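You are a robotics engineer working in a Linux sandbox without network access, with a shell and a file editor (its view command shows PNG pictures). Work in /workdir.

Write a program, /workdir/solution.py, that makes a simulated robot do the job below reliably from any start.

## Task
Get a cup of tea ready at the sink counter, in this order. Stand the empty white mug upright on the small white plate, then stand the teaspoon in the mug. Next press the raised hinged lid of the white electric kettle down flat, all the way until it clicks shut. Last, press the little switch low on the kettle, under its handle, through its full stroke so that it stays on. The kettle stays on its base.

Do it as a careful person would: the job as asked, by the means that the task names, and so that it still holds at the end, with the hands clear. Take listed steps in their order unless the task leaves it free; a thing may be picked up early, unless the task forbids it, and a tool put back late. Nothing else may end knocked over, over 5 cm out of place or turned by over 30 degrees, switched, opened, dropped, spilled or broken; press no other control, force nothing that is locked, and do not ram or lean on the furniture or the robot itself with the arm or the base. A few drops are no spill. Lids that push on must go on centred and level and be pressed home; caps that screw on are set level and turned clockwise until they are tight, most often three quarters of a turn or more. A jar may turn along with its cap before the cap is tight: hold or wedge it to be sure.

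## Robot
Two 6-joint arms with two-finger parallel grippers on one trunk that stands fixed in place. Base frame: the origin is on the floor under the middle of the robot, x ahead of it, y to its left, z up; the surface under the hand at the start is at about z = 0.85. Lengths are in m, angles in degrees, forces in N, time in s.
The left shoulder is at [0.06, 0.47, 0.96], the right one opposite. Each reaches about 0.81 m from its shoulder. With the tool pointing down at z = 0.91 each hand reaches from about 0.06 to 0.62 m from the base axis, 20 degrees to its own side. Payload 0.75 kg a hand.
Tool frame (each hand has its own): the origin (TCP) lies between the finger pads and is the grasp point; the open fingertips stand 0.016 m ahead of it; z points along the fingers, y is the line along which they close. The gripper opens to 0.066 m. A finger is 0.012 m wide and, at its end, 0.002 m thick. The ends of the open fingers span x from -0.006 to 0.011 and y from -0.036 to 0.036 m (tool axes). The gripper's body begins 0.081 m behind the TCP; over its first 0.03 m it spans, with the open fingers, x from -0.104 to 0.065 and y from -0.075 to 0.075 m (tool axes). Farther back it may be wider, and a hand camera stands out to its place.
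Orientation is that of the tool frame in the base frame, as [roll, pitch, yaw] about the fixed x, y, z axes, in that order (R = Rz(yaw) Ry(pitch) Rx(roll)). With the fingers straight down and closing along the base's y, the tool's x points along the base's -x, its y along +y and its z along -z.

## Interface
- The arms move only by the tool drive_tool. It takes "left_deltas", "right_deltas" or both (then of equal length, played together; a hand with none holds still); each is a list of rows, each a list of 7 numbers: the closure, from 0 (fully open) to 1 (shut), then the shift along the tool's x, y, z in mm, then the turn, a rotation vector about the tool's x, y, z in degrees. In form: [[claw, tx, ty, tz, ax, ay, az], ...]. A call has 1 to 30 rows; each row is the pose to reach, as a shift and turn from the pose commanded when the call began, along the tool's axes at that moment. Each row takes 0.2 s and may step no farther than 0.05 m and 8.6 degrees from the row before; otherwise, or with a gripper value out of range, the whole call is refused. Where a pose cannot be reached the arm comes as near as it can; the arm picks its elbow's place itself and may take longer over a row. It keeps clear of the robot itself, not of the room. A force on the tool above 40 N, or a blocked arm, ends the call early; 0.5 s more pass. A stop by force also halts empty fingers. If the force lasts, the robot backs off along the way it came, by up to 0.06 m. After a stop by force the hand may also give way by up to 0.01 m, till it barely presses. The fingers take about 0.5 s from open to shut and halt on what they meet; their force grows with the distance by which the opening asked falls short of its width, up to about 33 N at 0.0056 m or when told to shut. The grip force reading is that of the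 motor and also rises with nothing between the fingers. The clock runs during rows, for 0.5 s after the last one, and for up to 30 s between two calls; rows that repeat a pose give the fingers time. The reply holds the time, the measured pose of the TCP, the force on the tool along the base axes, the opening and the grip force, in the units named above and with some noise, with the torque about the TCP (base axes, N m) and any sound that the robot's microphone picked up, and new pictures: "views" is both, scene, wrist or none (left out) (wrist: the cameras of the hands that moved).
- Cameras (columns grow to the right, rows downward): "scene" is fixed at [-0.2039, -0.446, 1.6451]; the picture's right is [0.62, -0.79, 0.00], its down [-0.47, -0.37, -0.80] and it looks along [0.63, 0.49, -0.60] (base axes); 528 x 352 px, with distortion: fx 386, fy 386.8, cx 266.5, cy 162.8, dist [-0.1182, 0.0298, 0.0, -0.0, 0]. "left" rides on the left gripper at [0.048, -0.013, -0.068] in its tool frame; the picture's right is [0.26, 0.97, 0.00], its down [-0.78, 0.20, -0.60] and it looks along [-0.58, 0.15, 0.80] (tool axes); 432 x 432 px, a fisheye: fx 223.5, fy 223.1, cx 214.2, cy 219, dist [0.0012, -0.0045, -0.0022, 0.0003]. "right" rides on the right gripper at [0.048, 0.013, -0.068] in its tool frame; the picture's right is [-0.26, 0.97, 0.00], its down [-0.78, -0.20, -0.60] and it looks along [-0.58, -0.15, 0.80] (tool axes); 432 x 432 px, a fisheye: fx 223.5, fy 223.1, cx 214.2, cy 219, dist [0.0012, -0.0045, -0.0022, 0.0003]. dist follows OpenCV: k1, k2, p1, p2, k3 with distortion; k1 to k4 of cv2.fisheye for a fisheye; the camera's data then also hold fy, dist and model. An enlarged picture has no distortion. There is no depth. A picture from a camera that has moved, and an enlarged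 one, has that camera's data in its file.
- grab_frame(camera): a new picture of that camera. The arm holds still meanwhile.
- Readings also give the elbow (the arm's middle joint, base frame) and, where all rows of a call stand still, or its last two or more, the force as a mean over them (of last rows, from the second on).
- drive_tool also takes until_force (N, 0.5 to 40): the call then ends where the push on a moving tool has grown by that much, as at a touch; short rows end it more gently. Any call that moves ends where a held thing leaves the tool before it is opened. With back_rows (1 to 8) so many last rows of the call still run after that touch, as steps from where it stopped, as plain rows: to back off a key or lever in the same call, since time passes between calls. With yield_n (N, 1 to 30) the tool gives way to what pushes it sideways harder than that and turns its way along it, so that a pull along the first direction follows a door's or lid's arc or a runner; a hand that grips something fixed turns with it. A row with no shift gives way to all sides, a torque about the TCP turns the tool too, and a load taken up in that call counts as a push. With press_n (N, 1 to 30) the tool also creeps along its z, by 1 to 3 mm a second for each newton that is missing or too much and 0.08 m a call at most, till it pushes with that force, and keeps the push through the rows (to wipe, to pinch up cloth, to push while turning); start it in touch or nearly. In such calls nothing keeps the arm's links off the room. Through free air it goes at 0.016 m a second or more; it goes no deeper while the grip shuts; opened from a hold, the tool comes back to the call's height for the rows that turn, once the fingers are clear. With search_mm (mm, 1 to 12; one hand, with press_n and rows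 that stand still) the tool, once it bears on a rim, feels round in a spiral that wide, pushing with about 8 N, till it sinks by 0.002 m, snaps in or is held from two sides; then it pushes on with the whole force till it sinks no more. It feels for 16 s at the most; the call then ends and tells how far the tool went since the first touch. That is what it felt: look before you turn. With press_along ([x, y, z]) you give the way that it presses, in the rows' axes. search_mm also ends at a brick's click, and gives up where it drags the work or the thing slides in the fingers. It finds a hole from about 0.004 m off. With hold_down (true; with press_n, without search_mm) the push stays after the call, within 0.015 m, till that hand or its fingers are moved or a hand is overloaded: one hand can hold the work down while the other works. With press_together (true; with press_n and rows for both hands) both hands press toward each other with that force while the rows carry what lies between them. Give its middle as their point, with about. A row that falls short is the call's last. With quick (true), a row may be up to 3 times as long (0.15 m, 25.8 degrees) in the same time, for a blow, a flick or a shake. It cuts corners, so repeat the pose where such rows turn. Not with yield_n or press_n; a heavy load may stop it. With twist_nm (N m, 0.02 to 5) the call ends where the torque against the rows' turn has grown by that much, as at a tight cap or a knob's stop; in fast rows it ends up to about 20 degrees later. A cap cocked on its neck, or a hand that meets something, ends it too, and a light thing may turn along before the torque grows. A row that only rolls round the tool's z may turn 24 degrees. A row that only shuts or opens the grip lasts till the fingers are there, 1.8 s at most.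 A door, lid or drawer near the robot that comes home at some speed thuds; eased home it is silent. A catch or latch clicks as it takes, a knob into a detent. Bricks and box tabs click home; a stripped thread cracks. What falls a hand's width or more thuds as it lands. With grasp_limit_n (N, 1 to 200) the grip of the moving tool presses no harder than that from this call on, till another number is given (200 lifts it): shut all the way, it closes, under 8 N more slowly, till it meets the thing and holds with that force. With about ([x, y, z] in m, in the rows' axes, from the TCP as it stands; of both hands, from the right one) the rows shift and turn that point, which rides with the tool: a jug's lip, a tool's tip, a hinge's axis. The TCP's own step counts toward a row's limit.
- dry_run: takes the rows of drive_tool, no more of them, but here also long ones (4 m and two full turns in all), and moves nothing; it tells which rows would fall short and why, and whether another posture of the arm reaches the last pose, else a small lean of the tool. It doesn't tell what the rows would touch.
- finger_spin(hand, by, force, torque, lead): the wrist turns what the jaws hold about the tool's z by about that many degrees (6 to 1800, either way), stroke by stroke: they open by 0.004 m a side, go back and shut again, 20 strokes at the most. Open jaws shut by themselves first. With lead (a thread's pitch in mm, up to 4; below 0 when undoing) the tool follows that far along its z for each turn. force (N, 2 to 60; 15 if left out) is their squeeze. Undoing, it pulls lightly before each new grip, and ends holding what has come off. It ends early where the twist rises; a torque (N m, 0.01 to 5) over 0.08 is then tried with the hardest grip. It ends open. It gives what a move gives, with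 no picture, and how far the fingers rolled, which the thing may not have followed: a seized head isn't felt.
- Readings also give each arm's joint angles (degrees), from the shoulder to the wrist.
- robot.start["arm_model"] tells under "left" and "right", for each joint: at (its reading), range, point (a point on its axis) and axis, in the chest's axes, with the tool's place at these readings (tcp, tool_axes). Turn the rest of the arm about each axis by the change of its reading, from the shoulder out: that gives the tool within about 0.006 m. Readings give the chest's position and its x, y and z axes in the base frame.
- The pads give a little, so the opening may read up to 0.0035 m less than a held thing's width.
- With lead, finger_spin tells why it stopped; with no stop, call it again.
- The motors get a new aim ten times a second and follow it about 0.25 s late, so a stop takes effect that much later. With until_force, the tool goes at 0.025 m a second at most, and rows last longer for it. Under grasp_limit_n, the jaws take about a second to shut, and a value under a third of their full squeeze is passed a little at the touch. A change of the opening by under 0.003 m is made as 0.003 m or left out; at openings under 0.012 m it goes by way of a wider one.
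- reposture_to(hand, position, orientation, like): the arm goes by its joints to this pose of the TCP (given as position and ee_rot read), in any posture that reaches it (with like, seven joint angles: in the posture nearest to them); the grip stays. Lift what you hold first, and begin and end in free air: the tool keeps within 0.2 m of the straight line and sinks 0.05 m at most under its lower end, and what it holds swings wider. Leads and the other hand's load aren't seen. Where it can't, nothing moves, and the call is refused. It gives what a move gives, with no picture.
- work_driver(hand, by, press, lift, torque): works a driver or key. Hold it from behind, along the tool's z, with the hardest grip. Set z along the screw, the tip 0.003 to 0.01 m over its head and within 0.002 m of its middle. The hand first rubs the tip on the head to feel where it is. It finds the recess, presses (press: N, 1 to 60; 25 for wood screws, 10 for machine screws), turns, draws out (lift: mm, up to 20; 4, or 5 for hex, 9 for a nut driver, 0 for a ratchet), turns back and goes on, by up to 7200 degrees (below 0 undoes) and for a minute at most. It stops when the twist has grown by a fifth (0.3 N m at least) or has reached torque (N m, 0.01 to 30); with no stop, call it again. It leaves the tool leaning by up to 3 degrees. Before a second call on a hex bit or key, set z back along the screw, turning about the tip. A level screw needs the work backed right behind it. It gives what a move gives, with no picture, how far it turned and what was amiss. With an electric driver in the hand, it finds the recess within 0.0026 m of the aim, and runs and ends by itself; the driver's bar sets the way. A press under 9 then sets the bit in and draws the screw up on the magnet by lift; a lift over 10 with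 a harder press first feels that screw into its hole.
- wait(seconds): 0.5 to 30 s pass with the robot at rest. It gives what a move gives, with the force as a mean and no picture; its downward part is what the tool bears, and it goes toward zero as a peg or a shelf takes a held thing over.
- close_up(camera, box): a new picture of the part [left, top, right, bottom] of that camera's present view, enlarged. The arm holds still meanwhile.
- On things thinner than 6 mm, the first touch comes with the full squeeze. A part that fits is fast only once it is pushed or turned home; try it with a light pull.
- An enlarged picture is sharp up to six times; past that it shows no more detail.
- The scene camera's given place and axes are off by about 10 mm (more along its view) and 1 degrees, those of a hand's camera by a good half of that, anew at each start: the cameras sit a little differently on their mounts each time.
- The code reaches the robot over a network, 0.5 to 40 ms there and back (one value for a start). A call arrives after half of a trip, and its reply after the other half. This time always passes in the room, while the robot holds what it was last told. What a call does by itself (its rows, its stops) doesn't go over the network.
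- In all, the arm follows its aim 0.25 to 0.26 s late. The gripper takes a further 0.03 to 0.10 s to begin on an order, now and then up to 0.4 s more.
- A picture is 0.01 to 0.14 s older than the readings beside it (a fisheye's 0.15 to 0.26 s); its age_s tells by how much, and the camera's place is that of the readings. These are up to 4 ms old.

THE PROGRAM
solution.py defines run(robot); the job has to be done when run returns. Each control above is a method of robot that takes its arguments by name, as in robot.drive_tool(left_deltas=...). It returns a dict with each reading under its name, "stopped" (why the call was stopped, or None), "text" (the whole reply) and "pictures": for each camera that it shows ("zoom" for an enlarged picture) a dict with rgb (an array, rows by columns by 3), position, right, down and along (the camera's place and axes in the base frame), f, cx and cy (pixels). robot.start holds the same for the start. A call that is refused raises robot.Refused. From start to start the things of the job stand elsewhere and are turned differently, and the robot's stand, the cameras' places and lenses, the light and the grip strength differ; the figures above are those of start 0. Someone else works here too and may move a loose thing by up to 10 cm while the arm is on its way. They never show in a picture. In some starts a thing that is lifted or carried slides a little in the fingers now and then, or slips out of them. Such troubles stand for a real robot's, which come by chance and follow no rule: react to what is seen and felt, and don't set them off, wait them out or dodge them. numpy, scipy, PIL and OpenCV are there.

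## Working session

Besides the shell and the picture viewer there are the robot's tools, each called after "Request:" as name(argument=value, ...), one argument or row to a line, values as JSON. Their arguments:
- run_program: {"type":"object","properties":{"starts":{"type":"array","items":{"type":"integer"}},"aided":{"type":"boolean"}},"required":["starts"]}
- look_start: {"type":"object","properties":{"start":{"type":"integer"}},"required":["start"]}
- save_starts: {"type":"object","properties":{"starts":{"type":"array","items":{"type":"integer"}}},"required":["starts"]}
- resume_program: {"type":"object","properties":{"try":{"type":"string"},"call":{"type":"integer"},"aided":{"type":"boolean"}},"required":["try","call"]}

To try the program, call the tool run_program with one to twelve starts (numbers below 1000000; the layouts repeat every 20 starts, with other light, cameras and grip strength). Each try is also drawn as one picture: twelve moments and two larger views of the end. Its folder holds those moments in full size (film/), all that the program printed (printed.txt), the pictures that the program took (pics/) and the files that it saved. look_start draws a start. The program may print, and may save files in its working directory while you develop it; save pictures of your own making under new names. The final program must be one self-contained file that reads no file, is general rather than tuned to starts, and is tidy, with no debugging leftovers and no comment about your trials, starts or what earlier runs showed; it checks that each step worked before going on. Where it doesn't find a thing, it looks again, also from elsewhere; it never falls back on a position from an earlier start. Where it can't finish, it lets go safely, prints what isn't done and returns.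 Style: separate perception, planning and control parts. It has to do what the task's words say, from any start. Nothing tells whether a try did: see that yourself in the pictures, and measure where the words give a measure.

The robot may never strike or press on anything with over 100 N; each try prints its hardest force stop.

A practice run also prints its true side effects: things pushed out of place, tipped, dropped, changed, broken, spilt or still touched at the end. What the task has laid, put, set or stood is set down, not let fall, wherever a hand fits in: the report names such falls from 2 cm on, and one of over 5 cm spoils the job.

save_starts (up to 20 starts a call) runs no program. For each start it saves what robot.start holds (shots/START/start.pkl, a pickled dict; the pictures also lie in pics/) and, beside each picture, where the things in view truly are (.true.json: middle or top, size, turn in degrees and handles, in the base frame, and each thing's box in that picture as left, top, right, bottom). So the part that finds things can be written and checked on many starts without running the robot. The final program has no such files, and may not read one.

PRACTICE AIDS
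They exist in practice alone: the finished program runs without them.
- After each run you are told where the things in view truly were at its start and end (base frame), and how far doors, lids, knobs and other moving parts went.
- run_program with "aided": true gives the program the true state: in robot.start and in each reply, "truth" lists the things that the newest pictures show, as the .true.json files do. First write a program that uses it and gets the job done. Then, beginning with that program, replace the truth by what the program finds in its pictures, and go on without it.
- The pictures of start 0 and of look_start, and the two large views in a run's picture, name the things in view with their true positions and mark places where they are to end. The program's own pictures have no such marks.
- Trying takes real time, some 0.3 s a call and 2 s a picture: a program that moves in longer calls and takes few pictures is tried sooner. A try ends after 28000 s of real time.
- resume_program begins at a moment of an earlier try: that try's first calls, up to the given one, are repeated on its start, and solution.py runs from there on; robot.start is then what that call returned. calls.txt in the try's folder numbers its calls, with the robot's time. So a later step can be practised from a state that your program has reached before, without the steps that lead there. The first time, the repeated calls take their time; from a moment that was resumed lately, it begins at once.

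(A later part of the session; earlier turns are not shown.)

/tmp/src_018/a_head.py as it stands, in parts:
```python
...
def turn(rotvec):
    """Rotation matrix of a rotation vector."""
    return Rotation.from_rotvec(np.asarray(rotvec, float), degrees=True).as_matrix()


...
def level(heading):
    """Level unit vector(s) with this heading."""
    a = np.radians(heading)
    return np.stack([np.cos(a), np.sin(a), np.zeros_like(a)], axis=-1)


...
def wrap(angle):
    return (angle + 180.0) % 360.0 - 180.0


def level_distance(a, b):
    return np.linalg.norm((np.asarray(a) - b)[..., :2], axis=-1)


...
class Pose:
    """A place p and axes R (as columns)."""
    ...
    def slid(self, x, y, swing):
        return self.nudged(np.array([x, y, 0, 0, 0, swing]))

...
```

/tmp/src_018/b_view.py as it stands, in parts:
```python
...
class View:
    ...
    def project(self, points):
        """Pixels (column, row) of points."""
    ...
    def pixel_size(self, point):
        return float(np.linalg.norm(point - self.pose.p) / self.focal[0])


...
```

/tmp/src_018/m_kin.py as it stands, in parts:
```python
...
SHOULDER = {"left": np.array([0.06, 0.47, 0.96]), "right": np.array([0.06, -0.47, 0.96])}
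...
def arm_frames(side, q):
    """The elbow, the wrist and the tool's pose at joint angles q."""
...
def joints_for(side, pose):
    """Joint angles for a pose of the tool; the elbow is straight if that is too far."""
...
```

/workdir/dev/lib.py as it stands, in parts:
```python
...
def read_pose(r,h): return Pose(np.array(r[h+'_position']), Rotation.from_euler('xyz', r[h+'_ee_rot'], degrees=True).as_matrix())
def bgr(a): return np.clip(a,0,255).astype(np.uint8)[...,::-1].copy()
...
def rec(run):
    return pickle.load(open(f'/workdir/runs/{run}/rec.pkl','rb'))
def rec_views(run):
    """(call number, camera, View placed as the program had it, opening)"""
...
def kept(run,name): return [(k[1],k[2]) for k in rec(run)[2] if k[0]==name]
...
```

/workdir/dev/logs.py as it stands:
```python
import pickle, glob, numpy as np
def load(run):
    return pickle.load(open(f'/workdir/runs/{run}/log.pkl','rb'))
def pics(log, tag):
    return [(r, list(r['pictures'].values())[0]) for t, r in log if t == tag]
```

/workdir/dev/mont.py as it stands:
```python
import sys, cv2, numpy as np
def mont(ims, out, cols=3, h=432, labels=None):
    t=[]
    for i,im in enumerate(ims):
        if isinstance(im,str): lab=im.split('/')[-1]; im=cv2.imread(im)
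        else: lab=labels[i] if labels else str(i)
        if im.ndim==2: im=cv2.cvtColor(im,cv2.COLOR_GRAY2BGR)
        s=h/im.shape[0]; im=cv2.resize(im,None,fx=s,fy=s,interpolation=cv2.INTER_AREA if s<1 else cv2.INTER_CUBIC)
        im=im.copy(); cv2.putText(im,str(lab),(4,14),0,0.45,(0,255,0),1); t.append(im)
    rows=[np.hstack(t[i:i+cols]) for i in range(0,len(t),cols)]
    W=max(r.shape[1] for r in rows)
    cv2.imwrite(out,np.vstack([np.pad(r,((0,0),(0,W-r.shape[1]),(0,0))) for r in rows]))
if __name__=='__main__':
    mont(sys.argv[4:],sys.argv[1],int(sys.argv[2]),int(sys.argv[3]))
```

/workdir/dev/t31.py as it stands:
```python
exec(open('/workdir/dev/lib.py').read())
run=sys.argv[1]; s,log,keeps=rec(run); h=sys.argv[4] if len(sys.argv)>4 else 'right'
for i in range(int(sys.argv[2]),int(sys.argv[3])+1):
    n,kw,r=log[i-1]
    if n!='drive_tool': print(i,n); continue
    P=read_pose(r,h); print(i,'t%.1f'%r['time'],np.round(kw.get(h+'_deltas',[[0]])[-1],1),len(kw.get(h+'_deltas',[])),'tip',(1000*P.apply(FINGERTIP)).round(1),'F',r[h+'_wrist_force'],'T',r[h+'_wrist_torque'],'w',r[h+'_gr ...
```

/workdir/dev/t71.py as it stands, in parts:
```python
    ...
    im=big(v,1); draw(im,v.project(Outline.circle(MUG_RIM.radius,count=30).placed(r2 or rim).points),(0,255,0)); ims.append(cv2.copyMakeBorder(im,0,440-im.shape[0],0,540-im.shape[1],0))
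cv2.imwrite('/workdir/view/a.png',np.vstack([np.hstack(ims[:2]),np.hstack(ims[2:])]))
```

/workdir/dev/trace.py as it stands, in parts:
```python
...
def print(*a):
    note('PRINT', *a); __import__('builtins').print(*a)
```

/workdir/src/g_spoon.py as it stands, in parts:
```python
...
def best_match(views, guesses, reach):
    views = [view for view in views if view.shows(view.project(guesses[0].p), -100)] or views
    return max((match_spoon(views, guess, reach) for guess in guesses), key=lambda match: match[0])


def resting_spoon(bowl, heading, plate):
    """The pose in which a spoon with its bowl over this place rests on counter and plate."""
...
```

Request:
run_program(
  starts=[916,902,7],
  aided=true,
)

```text
start 916: the program ran to its end; ended at 424 s after 226 calls; force stops 0; side effects: none; picture: runs/022_start916/film.png
truly, at the start (base frame, m): white mug middle [0.42, 0.252, 0.889], turned -23.0 degrees; small enamel plate middle [0.357, -0.027, 0.859], turned -116.0 degrees; teaspoon middle [0.411, -0.251, 0.853], turned 12.0 degrees; kettle lid middle [0.593, -0.075, 1.119], turned to 82.0 degrees (shut 0.0, open 82.0); water jug middle [0.416, -0.55, 0.925], turned 0.0 degrees; coffee bean jar lid middle [0.26, -0.71, 0.964], turned -90.0 degrees; sponge middle [0.281, -0.329, 0.87]; sink tap middle [0.603, 0.51, 1.053], turned to 0.0 degrees (shut 0.0, open 120.0); immersion heater middle [0.448, -0.43, 0.867], turned 180.0 degrees; coffee bean jar middle [0.26, -0.71, 0.909], turned -90.0 degrees; sink blind winder middle [0.652, -0.376, 1.344], turned to 0.0 degrees (shut 0.0, open 1440.0); immersion heater plug middle [0.688, -0.5, 1.0], turned -90.0 degrees; ground coffee jar lid middle [0.25, -0.82, 0.934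], turned -90.0 degrees; immersion heater switch middle [0.67, -0.61, 0.993], turned to -0.0 degrees (shut 0.0, open 55.0); kettle base plug middle [0.688, -0.31, 1.0], turned -90.0 degrees; ground coffee jar middle [0.25, -0.82, 0.894], turned -90.0 degrees
truly, at the end (base frame, m): white mug middle [0.369, -0.042, 0.894], turned -48.0 degrees; small enamel plate middle [0.357, -0.027, 0.859], turned -116.0 degrees; teaspoon middle [0.317, -0.08, 0.869], turned 3.0 degrees; grounds mug top [0.357, -0.028, 0.861], turned -48.0 degrees; kettle lid middle [0.593, -0.075, 1.119], turned to 82.0 degrees (shut 0.0, open 82.0); water jug middle [0.416, -0.55, 0.925], turned 0.0 degrees; coffee bean jar lid middle [0.26, -0.71, 0.964], turned -90.0 degrees; sink tap middle [0.603, 0.51, 1.053], turned to 0.0 degrees (shut 0.0, open 120.0); sponge middle [0.281, -0.329, 0.87]; immersion heater middle [0.448, -0.43, 0.867], turned 180.0 degrees; coffee bean jar middle [0.26, -0.71, 0.909], turned -90.0 degrees; sink blind winder middle [0.652, -0.376, 1.344], turned to 0.0 degrees (shut 0.0, open 1440.0); immersion heater plug middle [0.688, -0.5, 1.0], turned -90.0 degrees; ground coffee jar lid middle [0.25, -0.82, 0.934], turned -90.0 degrees; immersion heater switch middle [0.67, -0.61, 0.993], turned to -0.0 degrees (shut 0.0, open 55.0); kettle base plug middle [0.688, -0.31, 1.0], turned -90.0 degrees
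truly, parts that move: kettle lid turns from 0 (shut) to 82 (open) degrees: 82 at the start, 82 to 82 on the way, 82 at the end; sink tap turns from 0 (shut) to 120 (open) degrees: 0 at the start, 0 to 0 on the way, 0 at the end; sink blind winder turns from 0 (shut) to 1440 (open) degrees: 0 at the start, 0 to 0 on the way, 0 at the end; immersion heater switch turns from 0 (shut) to 55 (open) degrees: -0 at the start, -0 to -0 on the way, -0 at the end; kettle switch turns from 0 (shut) to 14 (open) degrees: 0 at the start, 0 to 0 on the way, 0 at the end
Beginning this step again, because dev drop.
Beginning this step again, because dev drop.
ended: the spoon was not found

start 902: the program ran to its end; ended at 692 s after 394 calls; force stops 0; side effects: teaspoon is still touched; picture: runs/022_start902/film.png
truly, at the start (base frame, m): white mug middle [0.502, 0.073, 0.889], turned -69.0 degrees; small enamel plate middle [0.355, -0.184, 0.859], turned 158.0 degrees; teaspoon middle [0.499, -0.387, 0.853], turned 96.0 degrees; grounds mug top [0.495, 0.09, 0.856], turned -69.0 degrees; kettle lid middle [0.593, -0.175, 1.119], turned to 82.0 degrees (shut 0.0, open 82.0); kettle switch middle [0.602, -0.227, 0.889], turned to 0.0 degrees (shut 0.0, open 14.0); sponge middle [0.281, -0.429, 0.87]; water jug middle [0.416, -0.65, 0.925], turned 0.0 degrees; sink tap middle [0.603, 0.41, 1.053], turned to 0.0 degrees (shut 0.0, open 120.0); immersion heater middle [0.448, -0.53, 0.867], turned 180.0 degrees; coffee bean jar lid middle [0.26, -0.81, 0.964], turned -90.0 degrees; sink blind winder middle [0.652, -0.476, 1.344], turned to 0.0 degrees (shut 0.0, open 1440.0); kettle base plug middle [0.688, -0.41, 1.0], turned -90.0 degrees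; immersion heater plug middle [0.688, -0.6, 1.0], turned -90.0 degrees; coffee bean jar middle [0.26, -0.81, 0.909], turned -90.0 degrees
truly, at the end (base frame, m): white mug middle [0.359, -0.201, 0.894], turned -84.0 degrees; small enamel plate middle [0.356, -0.184, 0.859], turned 158.0 degrees; teaspoon middle [0.187, -0.273, 0.849], turned 136.0 degrees; grounds mug top [0.357, -0.182, 0.861], turned -84.0 degrees; kettle lid middle [0.593, -0.175, 1.119], turned to 82.0 degrees (shut 0.0, open 82.0); kettle switch middle [0.602, -0.227, 0.889], turned to 0.0 degrees (shut 0.0, open 14.0); sponge middle [0.281, -0.429, 0.87]; sink tap middle [0.603, 0.41, 1.053], turned to 0.0 degrees (shut 0.0, open 120.0); water jug middle [0.416, -0.65, 0.925], turned 0.0 degrees; immersion heater middle [0.448, -0.53, 0.867], turned 180.0 degrees; sink blind winder middle [0.652, -0.476, 1.344], turned to 0.0 degrees (shut 0.0, open 1440.0); coffee bean jar lid middle [0.26, -0.81, 0.964], turned -90.0 degrees; kettle base plug middle [0.688, -0.41, 1.0], turned -90.0 degrees; immersion heater plug middle [0.688, -0.6, 1.0], turned -90.0 degrees; coffee bean jar middle [0.26, -0.81, 0.909], turned -90.0 degrees
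truly, parts that move: kettle lid turns from 0 (shut) to 82 (open) degrees: 82 at the start, 82 to 82 on the way, 82 at the end; kettle switch turns from 0 (shut) to 14 (open) degrees: 0 at the start, 0 to 0 on the way, 0 at the end; sink tap turns from 0 (shut) to 120 (open) degrees: 0 at the start, 0 to 0 on the way, 0 at the end; sink blind winder turns from 0 (shut) to 1440 (open) degrees: 0 at the start, 0 to 0 on the way, 0 at the end
Beginning this step again, because the left hand did not get to its place.
Beginning this step again, because dev drop.
Beginning this step again, because dev drop.
Beginning this step again, because the right arm met something, or lost what it held.
Beginning this step again, because dev drop.
ended: the spoon was not found

start 7: the program ran to its end; ended at 521 s after 280 calls; force stops 0; side effects: none; picture: runs/022_start7/film.png
truly, at the start (base frame, m): white mug middle [0.514, 0.148, 0.889], turned -90.0 degrees; small enamel plate middle [0.352, -0.018, 0.861], turned 117.0 degrees; teaspoon middle [0.466, -0.323, 0.853], turned -122.0 degrees; grounds mug top [0.514, 0.167, 0.856], turned -90.0 degrees; kettle lid middle [0.593, -0.075, 1.119], turned to 82.0 degrees (shut 0.0, open 82.0); kettle switch middle [0.602, -0.127, 0.889], turned to 0.0 degrees (shut 0.0, open 14.0); water jug middle [0.416, -0.55, 0.925], turned 0.0 degrees; coffee bean jar lid middle [0.26, -0.71, 0.964], turned -90.0 degrees; sponge middle [0.281, -0.329, 0.87]; sink tap middle [0.603, 0.51, 1.053], turned to 0.0 degrees (shut 0.0, open 120.0); immersion heater middle [0.448, -0.43, 0.867], turned 180.0 degrees; coffee bean jar middle [0.26, -0.71, 0.909], turned -90.0 degrees; sink blind winder middle [0.652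, -0.376, 1.344], turned to 0.0 degrees (shut 0.0, open 1440.0); immersion heater plug middle [0.688, -0.5, 1.0], turned -90.0 degrees; ground coffee jar lid middle [0.25, -0.82, 0.934], turned -90.0 degrees; immersion heater switch middle [0.67, -0.61, 0.993], turned to -0.0 degrees (shut 0.0, open 55.0)
truly, at the end (base frame, m): white mug middle [0.344, -0.034, 0.895], turned -112.0 degrees; small enamel plate middle [0.352, -0.018, 0.861], turned 117.0 degrees; teaspoon middle [0.214, -0.157, 0.853], turned 89.0 degrees; grounds mug top [0.35, -0.017, 0.862], turned -112.0 degrees; kettle lid middle [0.593, -0.075, 1.119], turned to 82.0 degrees (shut 0.0, open 82.0); kettle switch middle [0.602, -0.127, 0.889], turned to 0.0 degrees (shut 0.0, open 14.0); water jug middle [0.416, -0.55, 0.925], turned 0.0 degrees; sink tap middle [0.603, 0.51, 1.053], turned to 0.0 degrees (shut 0.0, open 120.0); coffee bean jar lid middle [0.26, -0.71, 0.964], turned -90.0 degrees; sponge middle [0.281, -0.329, 0.87]; immersion heater middle [0.448, -0.43, 0.867], turned 180.0 degrees; coffee bean jar middle [0.26, -0.71, 0.909], turned -90.0 degrees; sink blind winder middle [0.652, -0.376, 1.344], turned to 0.0 degrees (shut 0.0, open 1440.0); immersion heater plug middle [0.688, -0.5, 1.0], turned -90.0 degrees; ground coffee jar lid middle [0.25, -0.82, 0.934], turned -90.0 degrees; immersion heater switch middle [0.67, -0.61, 0.993], turned to -0.0 degrees (shut 0.0, open 55.0)
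truly, parts that move: kettle lid turns from 0 (shut) to 82 (open) degrees: 82 at the start, 82 to 82 on the way, 82 at the end; kettle switch turns from 0 (shut) to 14 (open) degrees: 0 at the start, 0 to 0 on the way, 0 at the end; sink tap turns from 0 (shut) to 120 (open) degrees: 0 at the start, 0 to 0 on the way, 0 at the end; sink blind winder turns from 0 (shut) to 1440 (open) degrees: 0 at the start, 0 to 0 on the way, 0 at the end; immersion heater switch turns from 0 (shut) to 55 (open) degrees: -0 at the start, -0 to -0 on the way, -0 at the end; coffee mill crank turns from 0 (shut) to 360 (open) degrees: 0 at the start, 0 to 0 on the way, 0 at the end
Beginning this step again, because the right arm met something, or lost what it held.
Beginning this step again, because dev drop.
Beginning this step again, because dev drop.
ended: the spoon was not found
```

```bash
cd /workdir; for s in 916 902 7; do echo == $s; grep -E "TRUTH tea|SPOON|PRINT|!!|pick " runs/022_start$s/notes.txt | cut -c1-190; done; n=$(grep -n "did not get to" runs/022_start902/notes.txt | head -1 | cut -d: -f1); sed -n "$((n-8)),$((n+3))p" runs/022_start902/notes.txt | cut -c1-200
```

```text
== 916
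[100] TRUTH teaspoon [0.411, -0.251, 0.853] 12.0 0 [0.85, 0.857]
[106] SPOON true P[411.0, -251.0, 850.0]h12z[0.0, 0.0, 1.0] seen [0.0, -2.0, 0.0, 0.0, 0.0, -1.0]
[106] pick right at 103 skew 0 pitch 0 [34.0, 15.0, 110.0, -0.0, 56.0, 23.0] aside None
[136] PRINT Beginning this step again, because dev drop.
[142] TRUTH teaspoon [0.321, -0.159, 0.856] -12.0 178 [0.85, 0.861]
[142] SPOON true P[321.0, -159.0, 850.0]h-12z[0.0, -0.0, 1.0] seen [-6.0, -1.0, 0.0, 0.0, 0.0, 6.0]
[142] pick right at 103 skew 0 pitch 0 [55.0, 15.0, 109.0, -0.0, 56.0, 61.0] aside None
[147] pick right at 103 skew 0 pitch 0 [55.0, 16.0, 108.0, -0.0, 56.0, 67.0] aside None
[178] PRINT Beginning this step again, because dev drop.
[184] TRUTH teaspoon [0.317, -0.08, 0.869] 3.0 169 [0.858, 0.881]
[223] PRINT ended: the spoon was not found
== 902
[39] PRINT Beginning this step again, because the left hand did not get to its place.
[179] TRUTH teaspoon [0.499, -0.387, 0.853] 96.0 0 [0.85, 0.857]
[188] SPOON true P[499.0, -387.0, 850.0]h96z[0.0, 0.0, 1.0] seen [-5.0, -4.0, 0.0, 0.0, 0.0, -1.0]
[188] pick right at 103 skew 0 pitch 0 [6.0, 24.0, 95.0, 0.0, 61.0, -89.0] aside None
[222] PRINT Beginning this step again, because dev drop.
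[232] TRUTH teaspoon [0.248, -0.173, 0.853] 77.0 178 [0.848, 0.858]
[232] SPOON true P[248.0, -173.0, 850.0]h77z[0.0, 0.0, 1.0] seen [-3.0, -2.0, 0.0, 0.0, 0.0, 4.0]
[232] pick right at 103 skew 0 pitch 0 [55.0, 4.0, 124.0, 0.0, 51.0, -26.0] aside None
[261] PRINT Beginning this step again, because dev drop.
[270] TRUTH teaspoon [0.247, -0.173, 0.853] 83.0 178 [0.848, 0.858]
[270] SPOON true P[247.0, -173.0, 850.0]h83z[0.0, 0.0, 1.0] seen [-2.0, -4.0, 0.0, 0.0, 0.0, 2.0]
[270] pick right at 103 skew -16 pitch 0 [55.0, 4.0, 125.0, -0.0, 51.0, -14.0] aside None
[296] !! None stopped in row 7 (right hand): the held thing left the tool; the commanded pose is now the measured one
[296] PRINT Beginning this step again, because the right arm met something, or lost what it held.
[306] TRUTH teaspoon [0.257, -0.179, 0.853] 70.0 178 [0.848, 0.858]
[306] SPOON true P[257.0, -179.0, 850.0]h70z[0.0, 0.0, 1.0] seen [-3.0, -3.0, 0.0, 0.0, 0.0, 3.0]
[306] pick right at 103 skew 0 pitch 0 [54.0, 4.0, 125.0, 0.0, 51.0, -19.0] aside None
[339] PRINT Beginning this step again, because dev drop.
[349] TRUTH teaspoon [0.189, -0.273, 0.85] 137.0 12 [0.833, 0.867]
[391] PRINT ended: the spoon was not found
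== 7
[95] TRUTH teaspoon [0.466, -0.323, 0.853] -122.0 0 [0.85, 0.857]
[102] SPOON true P[466.0, -323.0, 850.0]h-122z[0.0, -0.0, 1.0] seen [-1.0, -4.0, 0.0, 0.0, 0.0, 0.0]
[102] pick right at 103 skew 0 pitch 0 [22.0, 27.0, 90.0, -0.0, 63.0, 144.0] aside None
[134] !! None stopped in row 7 (right hand): the held thing left the tool; the commanded pose is now the measured one
[134] PRINT Beginning this step again, because the right arm met something, or lost what it held.
[143] TRUTH teaspoon [0.481, -0.315, 0.853] -100.0 0 [0.85, 0.857]
[143] SPOON true P[481.0, -315.0, 850.0]h-100z[0.0, -0.0, 1.0] seen [-2.0, -3.0, 0.0, 0.0, 0.0, 0.0]
[143] pick right at 103 skew 0 pitch 0 [24.0, 28.0, 88.0, -0.0, 64.0, 124.0] aside None
[177] !! thud None
[177] PRINT Beginning this step again, because dev drop.
[186] TRUTH teaspoon [0.406, -0.204, 0.853] 144.0 0 [0.85, 0.857]
[186] SPOON true P[406.0, -204.0, 850.0]h144z[0.0, 0.0, 1.0] seen [-2.0, -3.0, 0.0, 0.0, 0.0, -1.0]
[186] pick right at 103 skew 0 pitch 0 [33.0, 25.0, 94.0, 0.0, 62.0, -110.0] aside None
[228] PRINT Beginning this step again, because dev drop.
[238] TRUTH teaspoon [0.214, -0.157, 0.853] 89.0 178 [0.848, 0.858]
[277] PRINT ended: the spoon was not found
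[26] find_mug Mug[493.9, 82.8, 850.0] 285.0 
[26]     match 2.93 [-1, 0, 0, 0, 0, -1]
[26] find_spoon P[494.3, -391.5, 850.0]h95z[0.0, 0.0, 1.0]
[26] > stand_mug_on_plate
[26] plan_mug_onto_plate Move left tilt 18 y+1 top -62 -77 m0.88
[32]   sight l 410 [-2, -3, -8, 4, 0, 1] tip [530, 92, 993] open 65.9
[32]   rim mug  [1.0]
[32] find_mug Mug[493.0, 82.2, 850.0] 290.0 
[39] PRINT Beginning this step again, because the left hand did not get to its place.
[39] > let_go
[46]   rim plate [352.6, -188.6, 850.0] [1.0, 1.0, 0.0]
[46]   rim mug  [0.17, 0.16, 0.0]
```

```bash
cd /workdir && python dev/t31.py 022_start902 31 41 left | cut -c1-200; python dev/t31.py 019_start902 31 39 left | cut -c1-200; python - <<'EOF'
exec(open('/workdir/dev/lib.py').read())
ims=[]
for run,c0 in (('022_start916',184),('022_start902',349),('022_start7',238)):
    R=rec_views(run); vs={i:v for i,c,v,o in R}
    t=[x for c,x in kept(run,'truth') if c==c0 and x[0]=='teaspoon'][0][1]; p=np.array(t['centre'])
    row=[]
    for i,c,v,o in R:
        if i>=c0-2:
            u=v.project(p)
            if ((u>10)&(u<v.size-10)).all():
                r=int(0.1/v.pixel_size(p)); im=cv2.getRectSubPix(bgr(v.rgb),(2*r,2*r),tuple(map(float,u))); im=cv2.resize(im,(230,230),interpolation=cv2.INTER_CUBIC)
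                pl=np.array(kept(run,'tiles')[-1][1][0]); P=resting_spoon(p+0.0445*level(t['yaw']),t['yaw'],pl)
                s,_=best_match([v],[P.slid(0,0,k) for k in range(-8,9)],0.01)
                cv2.putText(im,'%d %s %.2f'%(i,c[0],s),(2,14),0,.5,(0,255,0),1); row.append(im)
    row=row[:6]; ims.append(np.hstack(row+[np.zeros_like(row[0])]*(6-len(row))))
cv2.imwrite('/workdir/view/a.png',np.vstack(ims))
EOF
```

```text
31 t59.6 [0. 0. 0. 0. 0. 0. 0.] 1 tip [ 531.6   94.2 1001.5] F [-25.4, 18.9, -9.4] T [-0.22, -0.22, 0.0] w 0.0659 0.0 None
32 grab_frame
33 t62.0 [0.5 0.  0.  0.  0.  0.  0. ] 4 tip [ 531.6   93.5 1001.5] F [-25.6, 18.3, -11.1] T [-0.13, -0.31, 0.05] w 0.0338 0.0 None
34 t63.5 [  0.5 -24.7  -1.6  36.9  -1.3   4.6  -0.8] 5 tip [526.8 102.1 938.8] F [25.1, -16.9, 2.5] T [0.24, 0.22, -0.05] w 0.0338 0.0 None
35 t64.7 [  0.5   6.7   5.8 -18.9   0.3   1.4   0.7] 3 tip [524.7 101.4 957.4] F [16.3, -10.5, -1.5] T [-0.05, -0.29, 0.08] w 0.0338 0.1 None
36 t65.6 [ 0.5  2.  -1.3 -2.1  0.6  0.5 -0.1] 2 tip [526.3 101.1 961.7] F [24.5, -16.3, 4.0] T [0.12, 0.32, -0.01] w 0.0338 0.1 None
37 t66.5 [ 0.5 -8.   0.6 16.9 -1.  -2.  -0.5] 2 tip [523.6 102.8 960.7] F [-9.6, 6.6, -2.7] T [-0.12, -0.29, 0.04] w 0.0338 0.1 None
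38 t67.5 [ 0.5  4.8 -1.7 -1.3  0.5  0.9 -0.1] 2 tip [526.1 101.3 965.1] F [-18.7, 13.1, -4.7] T [0.02, 0.09, -0.07] w 0.0338 0.0 None
39 t68.4 [ 0.5 -3.1  0.6  5.4 -0.1 -0.4  0.3] 2 tip [527.5 100.5 965.5] F [-2.5, 3.2, 3.0] T [0.1, 0.3, -0.08] w 0.0338 0.1 None
40 t71.0 [  0.5  10.6   1.1 -90.4   0.8   2.    0.3] 10 tip [ 515.9  118.5 1024.7] F [2.5, -2.0, -7.4] T [-0.11, -0.31, 0.02] w 0.0338 0.0 None
41 t73.0 [  0.5 -88.4  56.  -84.5  -0.   -0.2  -0.1] 7 tip [ 412.2  193.1 1078.8] F [15.2, -10.8, 8.1] T [0.25, 0.24, -0.03] w 0.0338 0.1 None
31 t57.5 [0. 0. 0. 0. 0. 0. 0.] 1 tip [ 530.2   94.1 1001.2] F [-24.4, 18.7, -9.4] T [-0.24, -0.23, -0.04] w 0.0659 0.0 None
32 grab_frame
33 t59.8 [0.5 0.  0.  0.  0.  0.  0. ] 4 tip [ 530.4   93.6 1001.8] F [-24.3, 17.4, -10.9] T [-0.11, -0.31, 0.05] w 0.0338 0.1 None
34 t61.3 [  0.5 -22.2  -1.1  34.   -1.1   4.7  -1. ] 5 tip [526.2 100.4 943.2] F [23.9, -16.9, 3.8] T [0.26, 0.23, -0.03] w 0.0338 0.0 None
35 t62.5 [  0.5   3.2   1.5 -15.4   0.3   1.    0.7] 3 tip [524.9 101.9 958. ] F [23.7, -16.9, 3.8] T [0.23, 0.18, -0.08] w 0.0338 0.1 None
36 t63.4 [ 0.5  1.9  1.5 -0.5  0.5  0.3  0.1] 2 tip [526.  102.5 958.2] F [20.7, -12.5, 1.3] T [0.13, 0.32, -0.12] w 0.0338 0.0 None
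37 t64.4 [ 0.5  1.3  0.9 -0.7 -0.2  0.4 -0.2] 2 tip [525.6 100.7 960.1] F [20.8, -14.6, 2.1] T [0.25, 0.22, -0.08] w 0.0338 0.0 None
38 t65.1 [0.5 0.  0.  0.  0.  0.  0. ] 1 tip [525.5 100.7 960.3] F [19.9, -13.1, 2.7] T [0.21, 0.2, -0.07] w 0.0338 0.0 None
39 grab_frame
```

View /workdir/view/a.png

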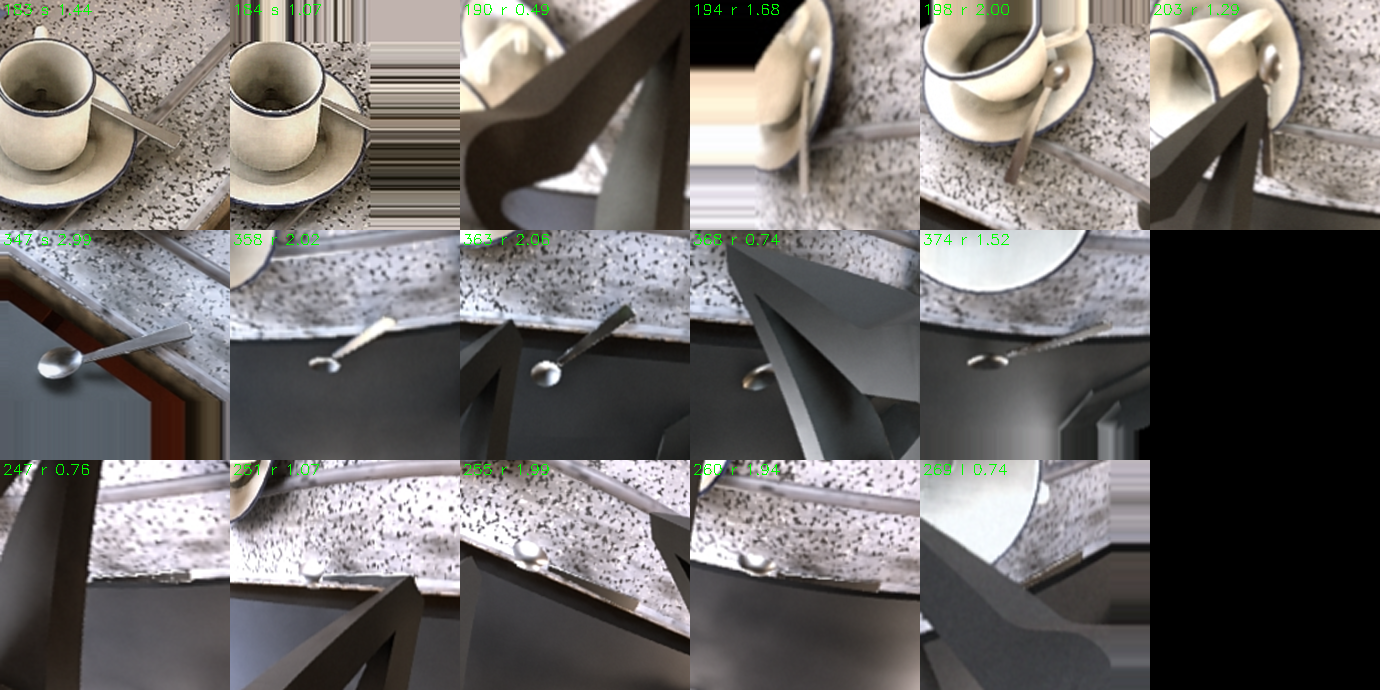

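```bash
cd /workdir && cat > dev/t73.py <<'EOF'
# true lag (commanded - read joints) from the accumulated rows
exec(open('/workdir/dev/lib.py').read())
def lags(run):
    s,log,keeps=rec(run); cmd={h:read_pose(s,h) for h in SHOULDER}; q0={h:joints_for(h,cmd[h]) for h in SHOULDER}; c0=dict(q0)
    for i,(nm,kw,r) in enumerate(log,1):
        if nm!='drive_tool': continue
        h='left' if 'left_deltas' in kw else 'right'; d=np.array(kw[h+'_deltas'][-1])
        cmd[h]=cmd[h]@Pose(d[1:4]/1000,turn(d[4:]))
        if r['stopped']: cmd[h]=read_pose(r,h)
        q=joints_for(h,read_pose(r,h)); c=joints_for(h,cmd[h])
        yield i,h,q,c,wrap(q-q0[h]),wrap(c-c0[h]),r,len(kw[h+'_deltas'])
        q0[h]=q; c0[h]=c
if __name__=='__main__':
  np.set_printoptions(precision=2)
  for i,h,q,c,dq,dc,r,n in lags(sys.argv[1]):
    if int(sys.argv[2])<=i<=int(sys.argv[3]): print(i,h[0],n,'q',q[1:3].round(1),'dcmd',dc[:3],'dq',dq[:3],'lag',wrap(c-q))
EOF
python dev/t73.py 022_start902 24 41; python dev/t73.py 022_start902 50 72
```

```text
27 l 4 q [-19.4  90.4] dcmd [0. 0. 0.] dq [ 0.1  -0.37  0.31] lag [-0.1  -0.78  0.09 -0.01  0.19 -0.14]
28 l 14 q [-0.2 79.8] dcmd [-21.82  20.21 -10.97] dq [-21.78  19.14 -10.66] lag [-0.14  0.29 -0.22 -0.46 -0.49 -0.45]
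29 l 10 q [11.7 73.4] dcmd [-13.98  11.99  -6.93] dq [-14.11  11.92  -6.4 ] lag [-0.01  0.36 -0.75 -0.39 -0.08 -0.22]
30 l 7 q [42.4 35. ] dcmd [ -0.75  30.41 -38.  ] dq [ -0.65  30.77 -38.36] lag [-0.11  0.01 -0.39 -0.29 -0.04 -0.42]
31 l 1 q [42.5 34.9] dcmd [0. 0. 0.] dq [-0.01  0.04 -0.09] lag [-0.11 -0.03 -0.3  -0.3  -0.08 -0.4 ]
33 l 4 q [42.8 34.4] dcmd [0. 0. 0.] dq [-0.12  0.26 -0.51] lag [ 0.01 -0.29  0.21 -0.45 -0.36  0.04]
34 l 5 q [36.5 58.4] dcmd [ 1.88 -8.35 24.16] dq [ 1.62 -6.26 24.02] lag [ 0.28 -2.39  0.35 -0.79 -0.16  0.51]
35 l 3 q [34.6 58.6] dcmd [-0.32 -2.13  0.15] dq [ 0.02 -1.88  0.12] lag [-0.06 -2.63  0.37 -0.5  -0.04  0.23]
36 l 2 q [34.2 58.6] dcmd [-0.06 -0.23 -0.01] dq [-0.03 -0.39  0.01] lag [-0.09 -2.47  0.35 -0.35 -0.11 -0.09]
37 l 2 q [34.1 58.7] dcmd [-0.05  1.81 -0.05] dq [ 0.02 -0.08  0.14] lag [-0.16 -0.59  0.17 -0.29 -0.35 -0.32]
38 l 2 q [34.2 57.9] dcmd [-0.05  0.24 -0.77] dq [-0.    0.08 -0.82] lag [-0.21 -0.43  0.22 -0.26 -0.89 -0.12]
39 l 2 q [34.3 57.9] dcmd [-0.05  0.17  0.77] dq [-0.04  0.03 -0.04] lag [-0.22 -0.29  1.04 -0.37 -0.99  0.36]
40 l 10 q [30.2 53.3] dcmd [ 1.47 -6.38 -5.49] dq [ 1.   -4.05 -4.57] lag [ 0.25 -2.63  0.12 -0.55 -0.42  0.1 ]
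41 l 7 q [ 1.9 84.7] dcmd [  0.94 -27.19  31.2 ] dq [  0.94 -28.29  31.39] lag [ 0.25 -1.53 -0.06 -0.44 -0.03  0.16]
50 l 7 q [37.5 42.3] dcmd [ -0.58  30.16 -37.52] dq [ -0.42  30.44 -37.78] lag [ 0.04  0.07 -0.37 -0.63 -0.05 -0.11]
51 l 1 q [37.5 42.1] dcmd [0. 0. 0.] dq [ 0.    0.09 -0.17] lag [ 0.04 -0.02 -0.2  -0.63 -0.13 -0.09]
53 l 4 q [37.7 41.8] dcmd [0. 0. 0.] dq [ 0.03  0.11 -0.33] lag [ 0.02 -0.13  0.14 -0.41 -0.37 -0.11]
54 l 6 q [36.8 56.8] dcmd [ 0.24 -3.25 15.2 ] dq [ 0.16 -0.81 14.98] lag [ 0.09 -2.56  0.37 -0.22 -0.29 -0.07]
55 l 3 q [35.3 57. ] dcmd [ 0.03 -1.69  0.23] dq [ 0.01 -1.53  0.21] lag [ 0.11 -2.72  0.38 -0.4  -0.16  0.04]
56 l 2 q [35.2 57. ] dcmd [ 0.01 -0.15  0.01] dq [ 0.02 -0.08  0.07] lag [ 0.11 -2.79  0.32 -0.74 -0.59  0.41]
57 l 2 q [35.  56.2] dcmd [ 0.   -0.08 -0.79] dq [ 0.   -0.25 -0.85] lag [ 0.11 -2.63  0.39 -0.62 -0.45  0.24]
58 l 2 q [35.  56.2] dcmd [-0.03  1.83  0.73] dq [-0.02 -0.01  0.04] lag [ 0.1  -0.78  1.08 -0.53 -0.87  0.16]
59 l 2 q [35.  56.8] dcmd [0.01 0.2  0.72] dq [0.   0.02 0.6 ] lag [ 0.11 -0.6   1.2  -0.8  -0.75  0.58]
60 l 1 q [35.  56.8] dcmd [0. 0. 0.] dq [-0.02  0.06 -0.06] lag [ 0.13 -0.66  1.26 -0.86 -0.84  0.62]
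62 l 3 q [35.7 59.1] dcmd [-0.42  1.    2.23] dq [-0.23  0.66  2.34] lag [-0.06 -0.32  1.15 -0.74 -0.7   0.38]
63 l 2 q [35.7 59.8] dcmd [ 0.34  0.29 -0.03] dq [ 0.1  -0.01  0.71] lag [ 0.18 -0.03  0.41 -0.37 -0.03  0.14]
64 l 2 q [36.2 59.5] dcmd [ 0.07  0.28 -0.77] dq [ 0.03  0.47 -0.36] lag [ 0.23 -0.21  0.   -0.37 -0.07  0.16]
65 l 2 q [36.1 58.9] dcmd [ 0.07 -1.82 -0.35] dq [ 0.24 -0.04 -0.52] lag [ 0.05 -1.98  0.18 -0.36 -0.6  -0.04]
66 l 2 q [36.1 59.3] dcmd [-0.35 -0.13  0.79] dq [-0.18  0.    0.36] lag [-0.12 -2.12  0.61 -0.43 -0.24 -0.12]
67 l 2 q [36.  58.8] dcmd [-0.01 -0.15 -0.79] dq [-0.07 -0.1  -0.51] lag [-0.06 -2.17  0.33 -0.5  -0.53  0.03]
68 l 1 q [36.1 58.7] dcmd [0. 0. 0.] dq [-0.    0.03 -0.12] lag [-0.06 -2.2   0.45 -0.51 -0.62  0.06]
70 l 4 q [36.5 63. ] dcmd [-0.02  2.55  4.42] dq [-0.01  0.41  4.31] lag [-0.07 -0.06  0.56 -0.44 -0.42  0.24]
71 l 1 q [36.5 62.9] dcmd [0. 0. 0.] dq [-0.01  0.04 -0.04] lag [-0.06 -0.1   0.6  -0.5  -0.5   0.28]
```

```bash
cd /workdir && cat > dev/t74.py <<'EOF'
exec(open('/workdir/dev/t73.py').read().split("if __name__")[0])
np.set_printoptions(precision=2)
for f in sorted(glob.glob('/workdir/runs/0[12][1239]_*/rec.pkl'))[-22:]:
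    run=f.split('/')[-2]; L=list(lags(run)); out=run[1:].replace('_start','/').ljust(7)
    for hand in SHOULDER:
        for j in (1,2):
            rows=[]
            for i,h,q,c,dq,dc,r,n in L:
                if h==hand and abs(dq[j])>.5 and q[2]>30 and not r['stopped'] and np.abs(wrap(c-q)).max()<4:
                    e,w,t=arm_frames(h,q); arm=level_distance(w,SHOULDER[h]) if j==1 else level_distance(w,e)
                    rows.append((np.sign(dq[j]),arm-(.35 if j==1 else .25),wrap(c-q)[j]))
            s,a,y=np.array(rows).T; A=np.c_[s,s*a,np.ones(len(s)),a]
            x=least_squares(lambda x:A@x-y,np.zeros(4),loss='soft_l1',f_scale=.15).x
            out+=' | %s%d band %.2f %+.1f/m sag %.2f %+.1f/m e%.2f'%(hand[0],j+1,*x,np.median(np.abs(A@x-y)))
    print(out)
EOF
python dev/t74.py
```

```text
12/19   | l2 band 0.90 +1.8/m sag -0.69 -4.1/m e0.12 | l3 band 0.55 -4.0/m sag -0.15 +5.9/m e0.14 | r2 band 0.91 +2.0/m sag -0.75 -3.6/m e0.16 | r3 band 0.47 -0.7/m sag -0.06 -0.9/m e0.15
12/2    | l2 band 0.90 +2.6/m sag -0.70 -3.7/m e0.08 | l3 band -0.20 +10.7/m sag -0.04 +3.1/m e0.16 | r2 band 0.92 +2.6/m sag -0.78 -3.3/m e0.14 | r3 band 0.40 +0.7/m sag -0.03 -1.9/m e0.18
12/9    | l2 band 0.95 +1.8/m sag -0.70 -4.2/m e0.17 | l3 band 0.27 +5.1/m sag -0.17 +3.9/m e0.18 | r2 band 0.61 +3.5/m sag -0.22 -3.4/m e0.28 | r3 band 0.07 +9.2/m sag 0.74 -42.1/m e0.41
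13/20   | l2 band 0.95 +1.8/m sag -0.71 -5.2/m e0.09 | l3 band 1.65 -29.5/m sag -0.45 +11.9/m e0.22 | r2 band 0.83 +2.5/m sag -0.67 -2.7/m e0.17 | r3 band 0.43 -3.3/m sag -0.14 +3.0/m e0.20
13/26   | l2 band 0.83 +2.3/m sag -0.65 -4.0/m e0.06 | l3 band 0.72 -7.5/m sag -0.20 +3.5/m e0.13 | r2 band 0.96 +2.9/m sag -0.73 -3.4/m e0.11 | r3 band 0.37 +1.3/m sag -0.04 -0.5/m e0.10
13/33   | l2 band 0.82 +1.3/m sag -0.63 -4.1/m e0.09 | l3 band 0.65 -3.0/m sag -0.14 +0.9/m e0.15 | r2 band 0.89 +2.7/m sag -0.70 -3.6/m e0.13 | r3 band 0.40 +1.4/m sag -0.08 -0.7/m e0.11
13/34   | l2 band 1.02 +1.5/m sag -0.75 -5.3/m e0.08 | l3 band 0.40 +0.6/m sag 0.15 -4.9/m e0.11 | r2 band 0.85 +2.6/m sag -0.75 -3.9/m e0.08 | r3 band 0.25 +5.1/m sag -0.00 -3.8/m e0.18
13/36   | l2 band 1.05 +1.6/m sag -0.67 -5.4/m e0.10 | l3 band 0.87 -12.0/m sag -0.67 +15.6/m e0.13 | r2 band 0.92 +3.0/m sag -0.71 -3.9/m e0.15 | r3 band 0.48 -2.5/m sag -0.12 +0.7/m e0.26
13/37   | l2 band 0.80 +1.9/m sag -0.61 -3.4/m e0.15 | l3 band 0.89 -12.3/m sag 0.08 -2.3/m e0.30 | r2 band 0.93 +2.8/m sag -0.75 -3.6/m e0.16 | r3 band 0.38 +1.9/m sag 0.02 -1.3/m e0.22
13/38   | l2 band 1.00 +1.7/m sag -0.61 -5.8/m e0.07 | l3 band 1.22 -20.7/m sag -0.81 +15.1/m e0.16 | r2 band 0.89 +2.3/m sag -0.63 -3.1/m e0.16 | r3 band 0.47 +1.4/m sag -0.17 -1.7/m e0.17
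13/9    | l2 band 1.02 +1.5/m sag -0.69 -3.8/m e0.13 | l3 band 1.87 -32.8/m sag -0.07 -3.0/m e0.13 | r2 band 0.85 +3.1/m sag -0.74 -4.3/m e0.16 | r3 band 0.43 -3.1/m sag -0.11 -0.7/m e0.18
19/14   | l2 band 0.95 +1.5/m sag -0.70 -4.7/m e0.09 | l3 band 0.75 -7.5/m sag -0.62 +14.4/m e0.20 | r2 band 0.81 +2.5/m sag -0.76 -3.3/m e0.16 | r3 band 0.44 -1.7/m sag -0.13 +0.1/m e0.25
19/17   | l2 band 0.78 +1.7/m sag -0.67 -4.9/m e0.08 | l3 band 0.79 -8.0/m sag -1.15 +28.9/m e0.24 | r2 band 0.94 +2.3/m sag -0.65 -4.2/m e0.24 | r3 band 0.49 -0.2/m sag -0.18 +2.6/m e0.21
19/902  | l2 band 0.95 +2.0/m sag -0.71 -4.0/m e0.10 | l3 band -0.29 +14.1/m sag 0.37 -8.6/m e0.15 | r2 band 0.93 +2.5/m sag -0.75 -3.9/m e0.16 | r3 band 0.32 +3.1/m sag 0.07 +0.9/m e0.22
19/916  | l2 band 0.95 +1.6/m sag -0.75 -4.0/m e0.18 | l3 band 0.60 -2.4/m sag -0.40 +7.8/m e0.24 | r2 band 1.01 +1.4/m sag -0.62 -4.7/m e0.09 | r3 band 0.34 +3.3/m sag 0.05 -3.4/m e0.17
19/928  | l2 band 0.95 +1.8/m sag -0.70 -4.4/m e0.09 | l3 band 0.37 +1.7/m sag -0.43 +10.7/m e0.18 | r2 band 0.79 +2.7/m sag -0.69 -3.2/m e0.14 | r3 band 0.35 +1.0/m sag 0.09 -5.1/m e0.19
19/950  | l2 band 0.87 +2.8/m sag -0.70 -4.1/m e0.15 | l3 band -0.10 +10.1/m sag 0.32 -6.6/m e0.15 | r2 band 0.95 +2.1/m sag -0.68 -3.7/m e0.17 | r3 band 0.32 +0.0/m sag -0.11 +0.6/m e0.25
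21/0    | l2 band 0.98 +1.2/m sag -0.60 -4.9/m e0.09 | l3 band 0.67 -4.5/m sag -0.25 +4.4/m e0.19 | r2 band 0.85 +2.0/m sag -0.75 -4.5/m e0.14 | r3 band 0.70 -8.1/m sag -0.38 +4.7/m e0.18
21/906  | l2 band 0.82 +1.8/m sag -0.69 -3.9/m e0.08 | l3 band 0.81 -9.2/m sag -0.09 -1.1/m e0.15 | r2 band 0.95 +2.6/m sag -0.69 -4.0/m e0.13 | r3 band 0.34 +1.2/m sag -0.44 +2.8/m e0.18
22/7    | l2 band 0.87 +2.3/m sag -0.55 -3.7/m e0.17 | l3 band 0.24 -0.8/m sag 0.36 -12.0/m e0.41 | r2 band 0.76 +3.0/m sag -0.25 -3.7/m e0.33 | r3 band 0.36 +1.6/m sag 0.29 -13.3/m e0.26
22/902  | l2 band 1.01 +1.9/m sag -0.61 -4.0/m e0.10 | l3 band 0.22 +4.1/m sag 0.31 -7.5/m e0.21 | r2 band 0.94 +2.0/m sag -0.71 -4.9/m e0.21 | r3 band 0.39 +0.6/m sag -0.01 -2.6/m e0.20
22/916  | l2 band 0.97 +1.5/m sag -0.70 -4.4/m e0.13 | l3 band 0.60 -1.6/m sag -0.15 +1.3/m e0.21 | r2 band 0.94 +2.4/m sag -0.70 -4.1/m e0.09 | r3 band 0.49 +0.2/m sag -0.10 +0.8/m e0.12
```

```bash
cd /workdir && cat > dev/t75.py <<'EOF'
exec(open('/workdir/dev/t73.py').read().split("if __name__")[0])
np.set_printoptions(precision=2)
D=[]
for f in sorted(glob.glob('/workdir/runs/0[12][39]_*/rec.pkl')):
    run=f.split('/')[-2]; L=list(lags(run))
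    for hand in SHOULDER: D.append([(q,dq,dc,level_distance(arm_frames(h,q)[1],SHOULDER[h]),level_distance(arm_frames(h,q)[2].p,SHOULDER[h]),abs(r[h+'_wrist_force'][2]),r['stopped']) for i,h,q,c,dq,dc,r,n in L if h==hand])
def errs(j,b0,b1,s1,creep=True,k=3):
    E=[]
    for seq in D:
        u=0; pr=seq[0][k]
        for row in seq:
            q,dq,dc=row[:3]; reach=row[k]
            lag=u*(b0+b1*pr)+s1*pr+dc[j]; band=b0+b1*reach; free=lag-s1*reach
            pred=free-np.clip(free,-band,band); moved=abs(dc).max()>1e-3
            if moved and abs(dc).max()<60: E.append((pred-dq[j],abs(dc[:3]).max()))
            if moved or creep: u=np.clip((free-dq[j])/band,-1,1)
            pr=reach
    E=np.array(E); return E
def show(l,E):
    a=abs(E[:,0]); sm=E[:,1]<3; print(l,'small',np.percentile(a[sm],[50,90,99]),'large',np.percentile(a[~sm],[50,90,99]))
show('old',errs(1,.9,0,0,False)); show('creep',errs(1,.9,0,0)); show('new',errs(1,.19,2.1,-4.1)); show('band only',errs(1,.19,2.1,0))
for b0,b1 in ((.1,2.1),(.3,2.1),(.0,2.6),(.35,1.6)): show((b0,b1),errs(1,b0,b1,-4.1))
for s1 in(-3.3,-4.8): show(s1,errs(1,.19,2.1,s1))
for b0,b1,s1 in ((.1,1.9,-3.7),(0,2.1,-3.7)): show('tool',errs(1,b0,b1,s1,k=4))
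for j,bs in ((0,(.1,.17,.25)),(2,(.3,.4,.5,.6)),(3,(.1,.2,.3)),(4,(.15,.25,.35,.45)),(5,(.1,.2,.3))):
    for b in bs: show((j,b),errs(j,b,0,0))
EOF
python dev/t75.py
```

```text
old small [0.15 0.38 0.8 ] large [0.42 0.98 1.64]
creep small [0.15 0.38 0.85] large [0.43 1.01 1.69]
new small [0.09 0.3  0.51] large [0.23 0.66 1.13]
band only small [0.1  0.34 0.73] large [0.38 0.98 1.62]
(0.1, 2.1) small [0.11 0.32 0.58] large [0.25 0.74 1.21]
(0.3, 2.1) small [0.09 0.3  0.51] large [0.24 0.62 1.06]
(0.0, 2.6) small [0.09 0.29 0.51] large [0.24 0.67 1.12]
(0.35, 1.6) small [0.1  0.3  0.56] large [0.25 0.67 1.14]
-3.3 small [0.1  0.3  0.55] large [0.26 0.67 1.09]
-4.8 small [0.09 0.29 0.51] large [0.23 0.68 1.11]
tool small [0.1  0.32 0.62] large [0.24 0.75 1.26]
tool small [0.1  0.33 0.62] large [0.24 0.78 1.29]
(0, 0.1) small [0.06 0.2  0.33] large [0.19 0.54 0.92]
(0, 0.17) small [0.05 0.16 0.26] large [0.18 0.56 0.97]
(0, 0.25) small [0.05 0.17 0.29] large [0.19 0.62 1.05]
(2, 0.3) small [0.17 0.5  0.9 ] large [0.28 0.72 1.26]
(2, 0.4) small [0.14 0.42 0.9 ] large [0.26 0.65 1.25]
(2, 0.5) small [0.13 0.42 0.91] large [0.25 0.65 1.17]
(2, 0.6) small [0.13 0.44 0.94] large [0.26 0.66 1.17]
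(3, 0.1) small [0.16 0.46 1.02] large [0.21 0.5  0.8 ]
(3, 0.2) small [0.15 0.46 1.01] large [0.22 0.56 0.82]
(3, 0.3) small [0.16 0.51 1.01] large [0.23 0.64 0.94]
(4, 0.15) small [0.19 0.45 0.74] large [0.22 0.57 0.93]
(4, 0.25) small [0.16 0.45 0.73] large [0.2  0.54 0.88]
(4, 0.35) small [0.16 0.48 0.76] large [0.23 0.55 0.89]
(4, 0.45) small [0.19 0.52 0.82] large [0.26 0.6  1.  ]
(5, 0.1) small [0.19 0.48 0.95] large [0.21 0.56 0.91]
(5, 0.2) small [0.17 0.48 0.95] large [0.21 0.55 0.89]
(5, 0.3) small [0.18 0.5  0.98] large [0.23 0.57 0.94]
```

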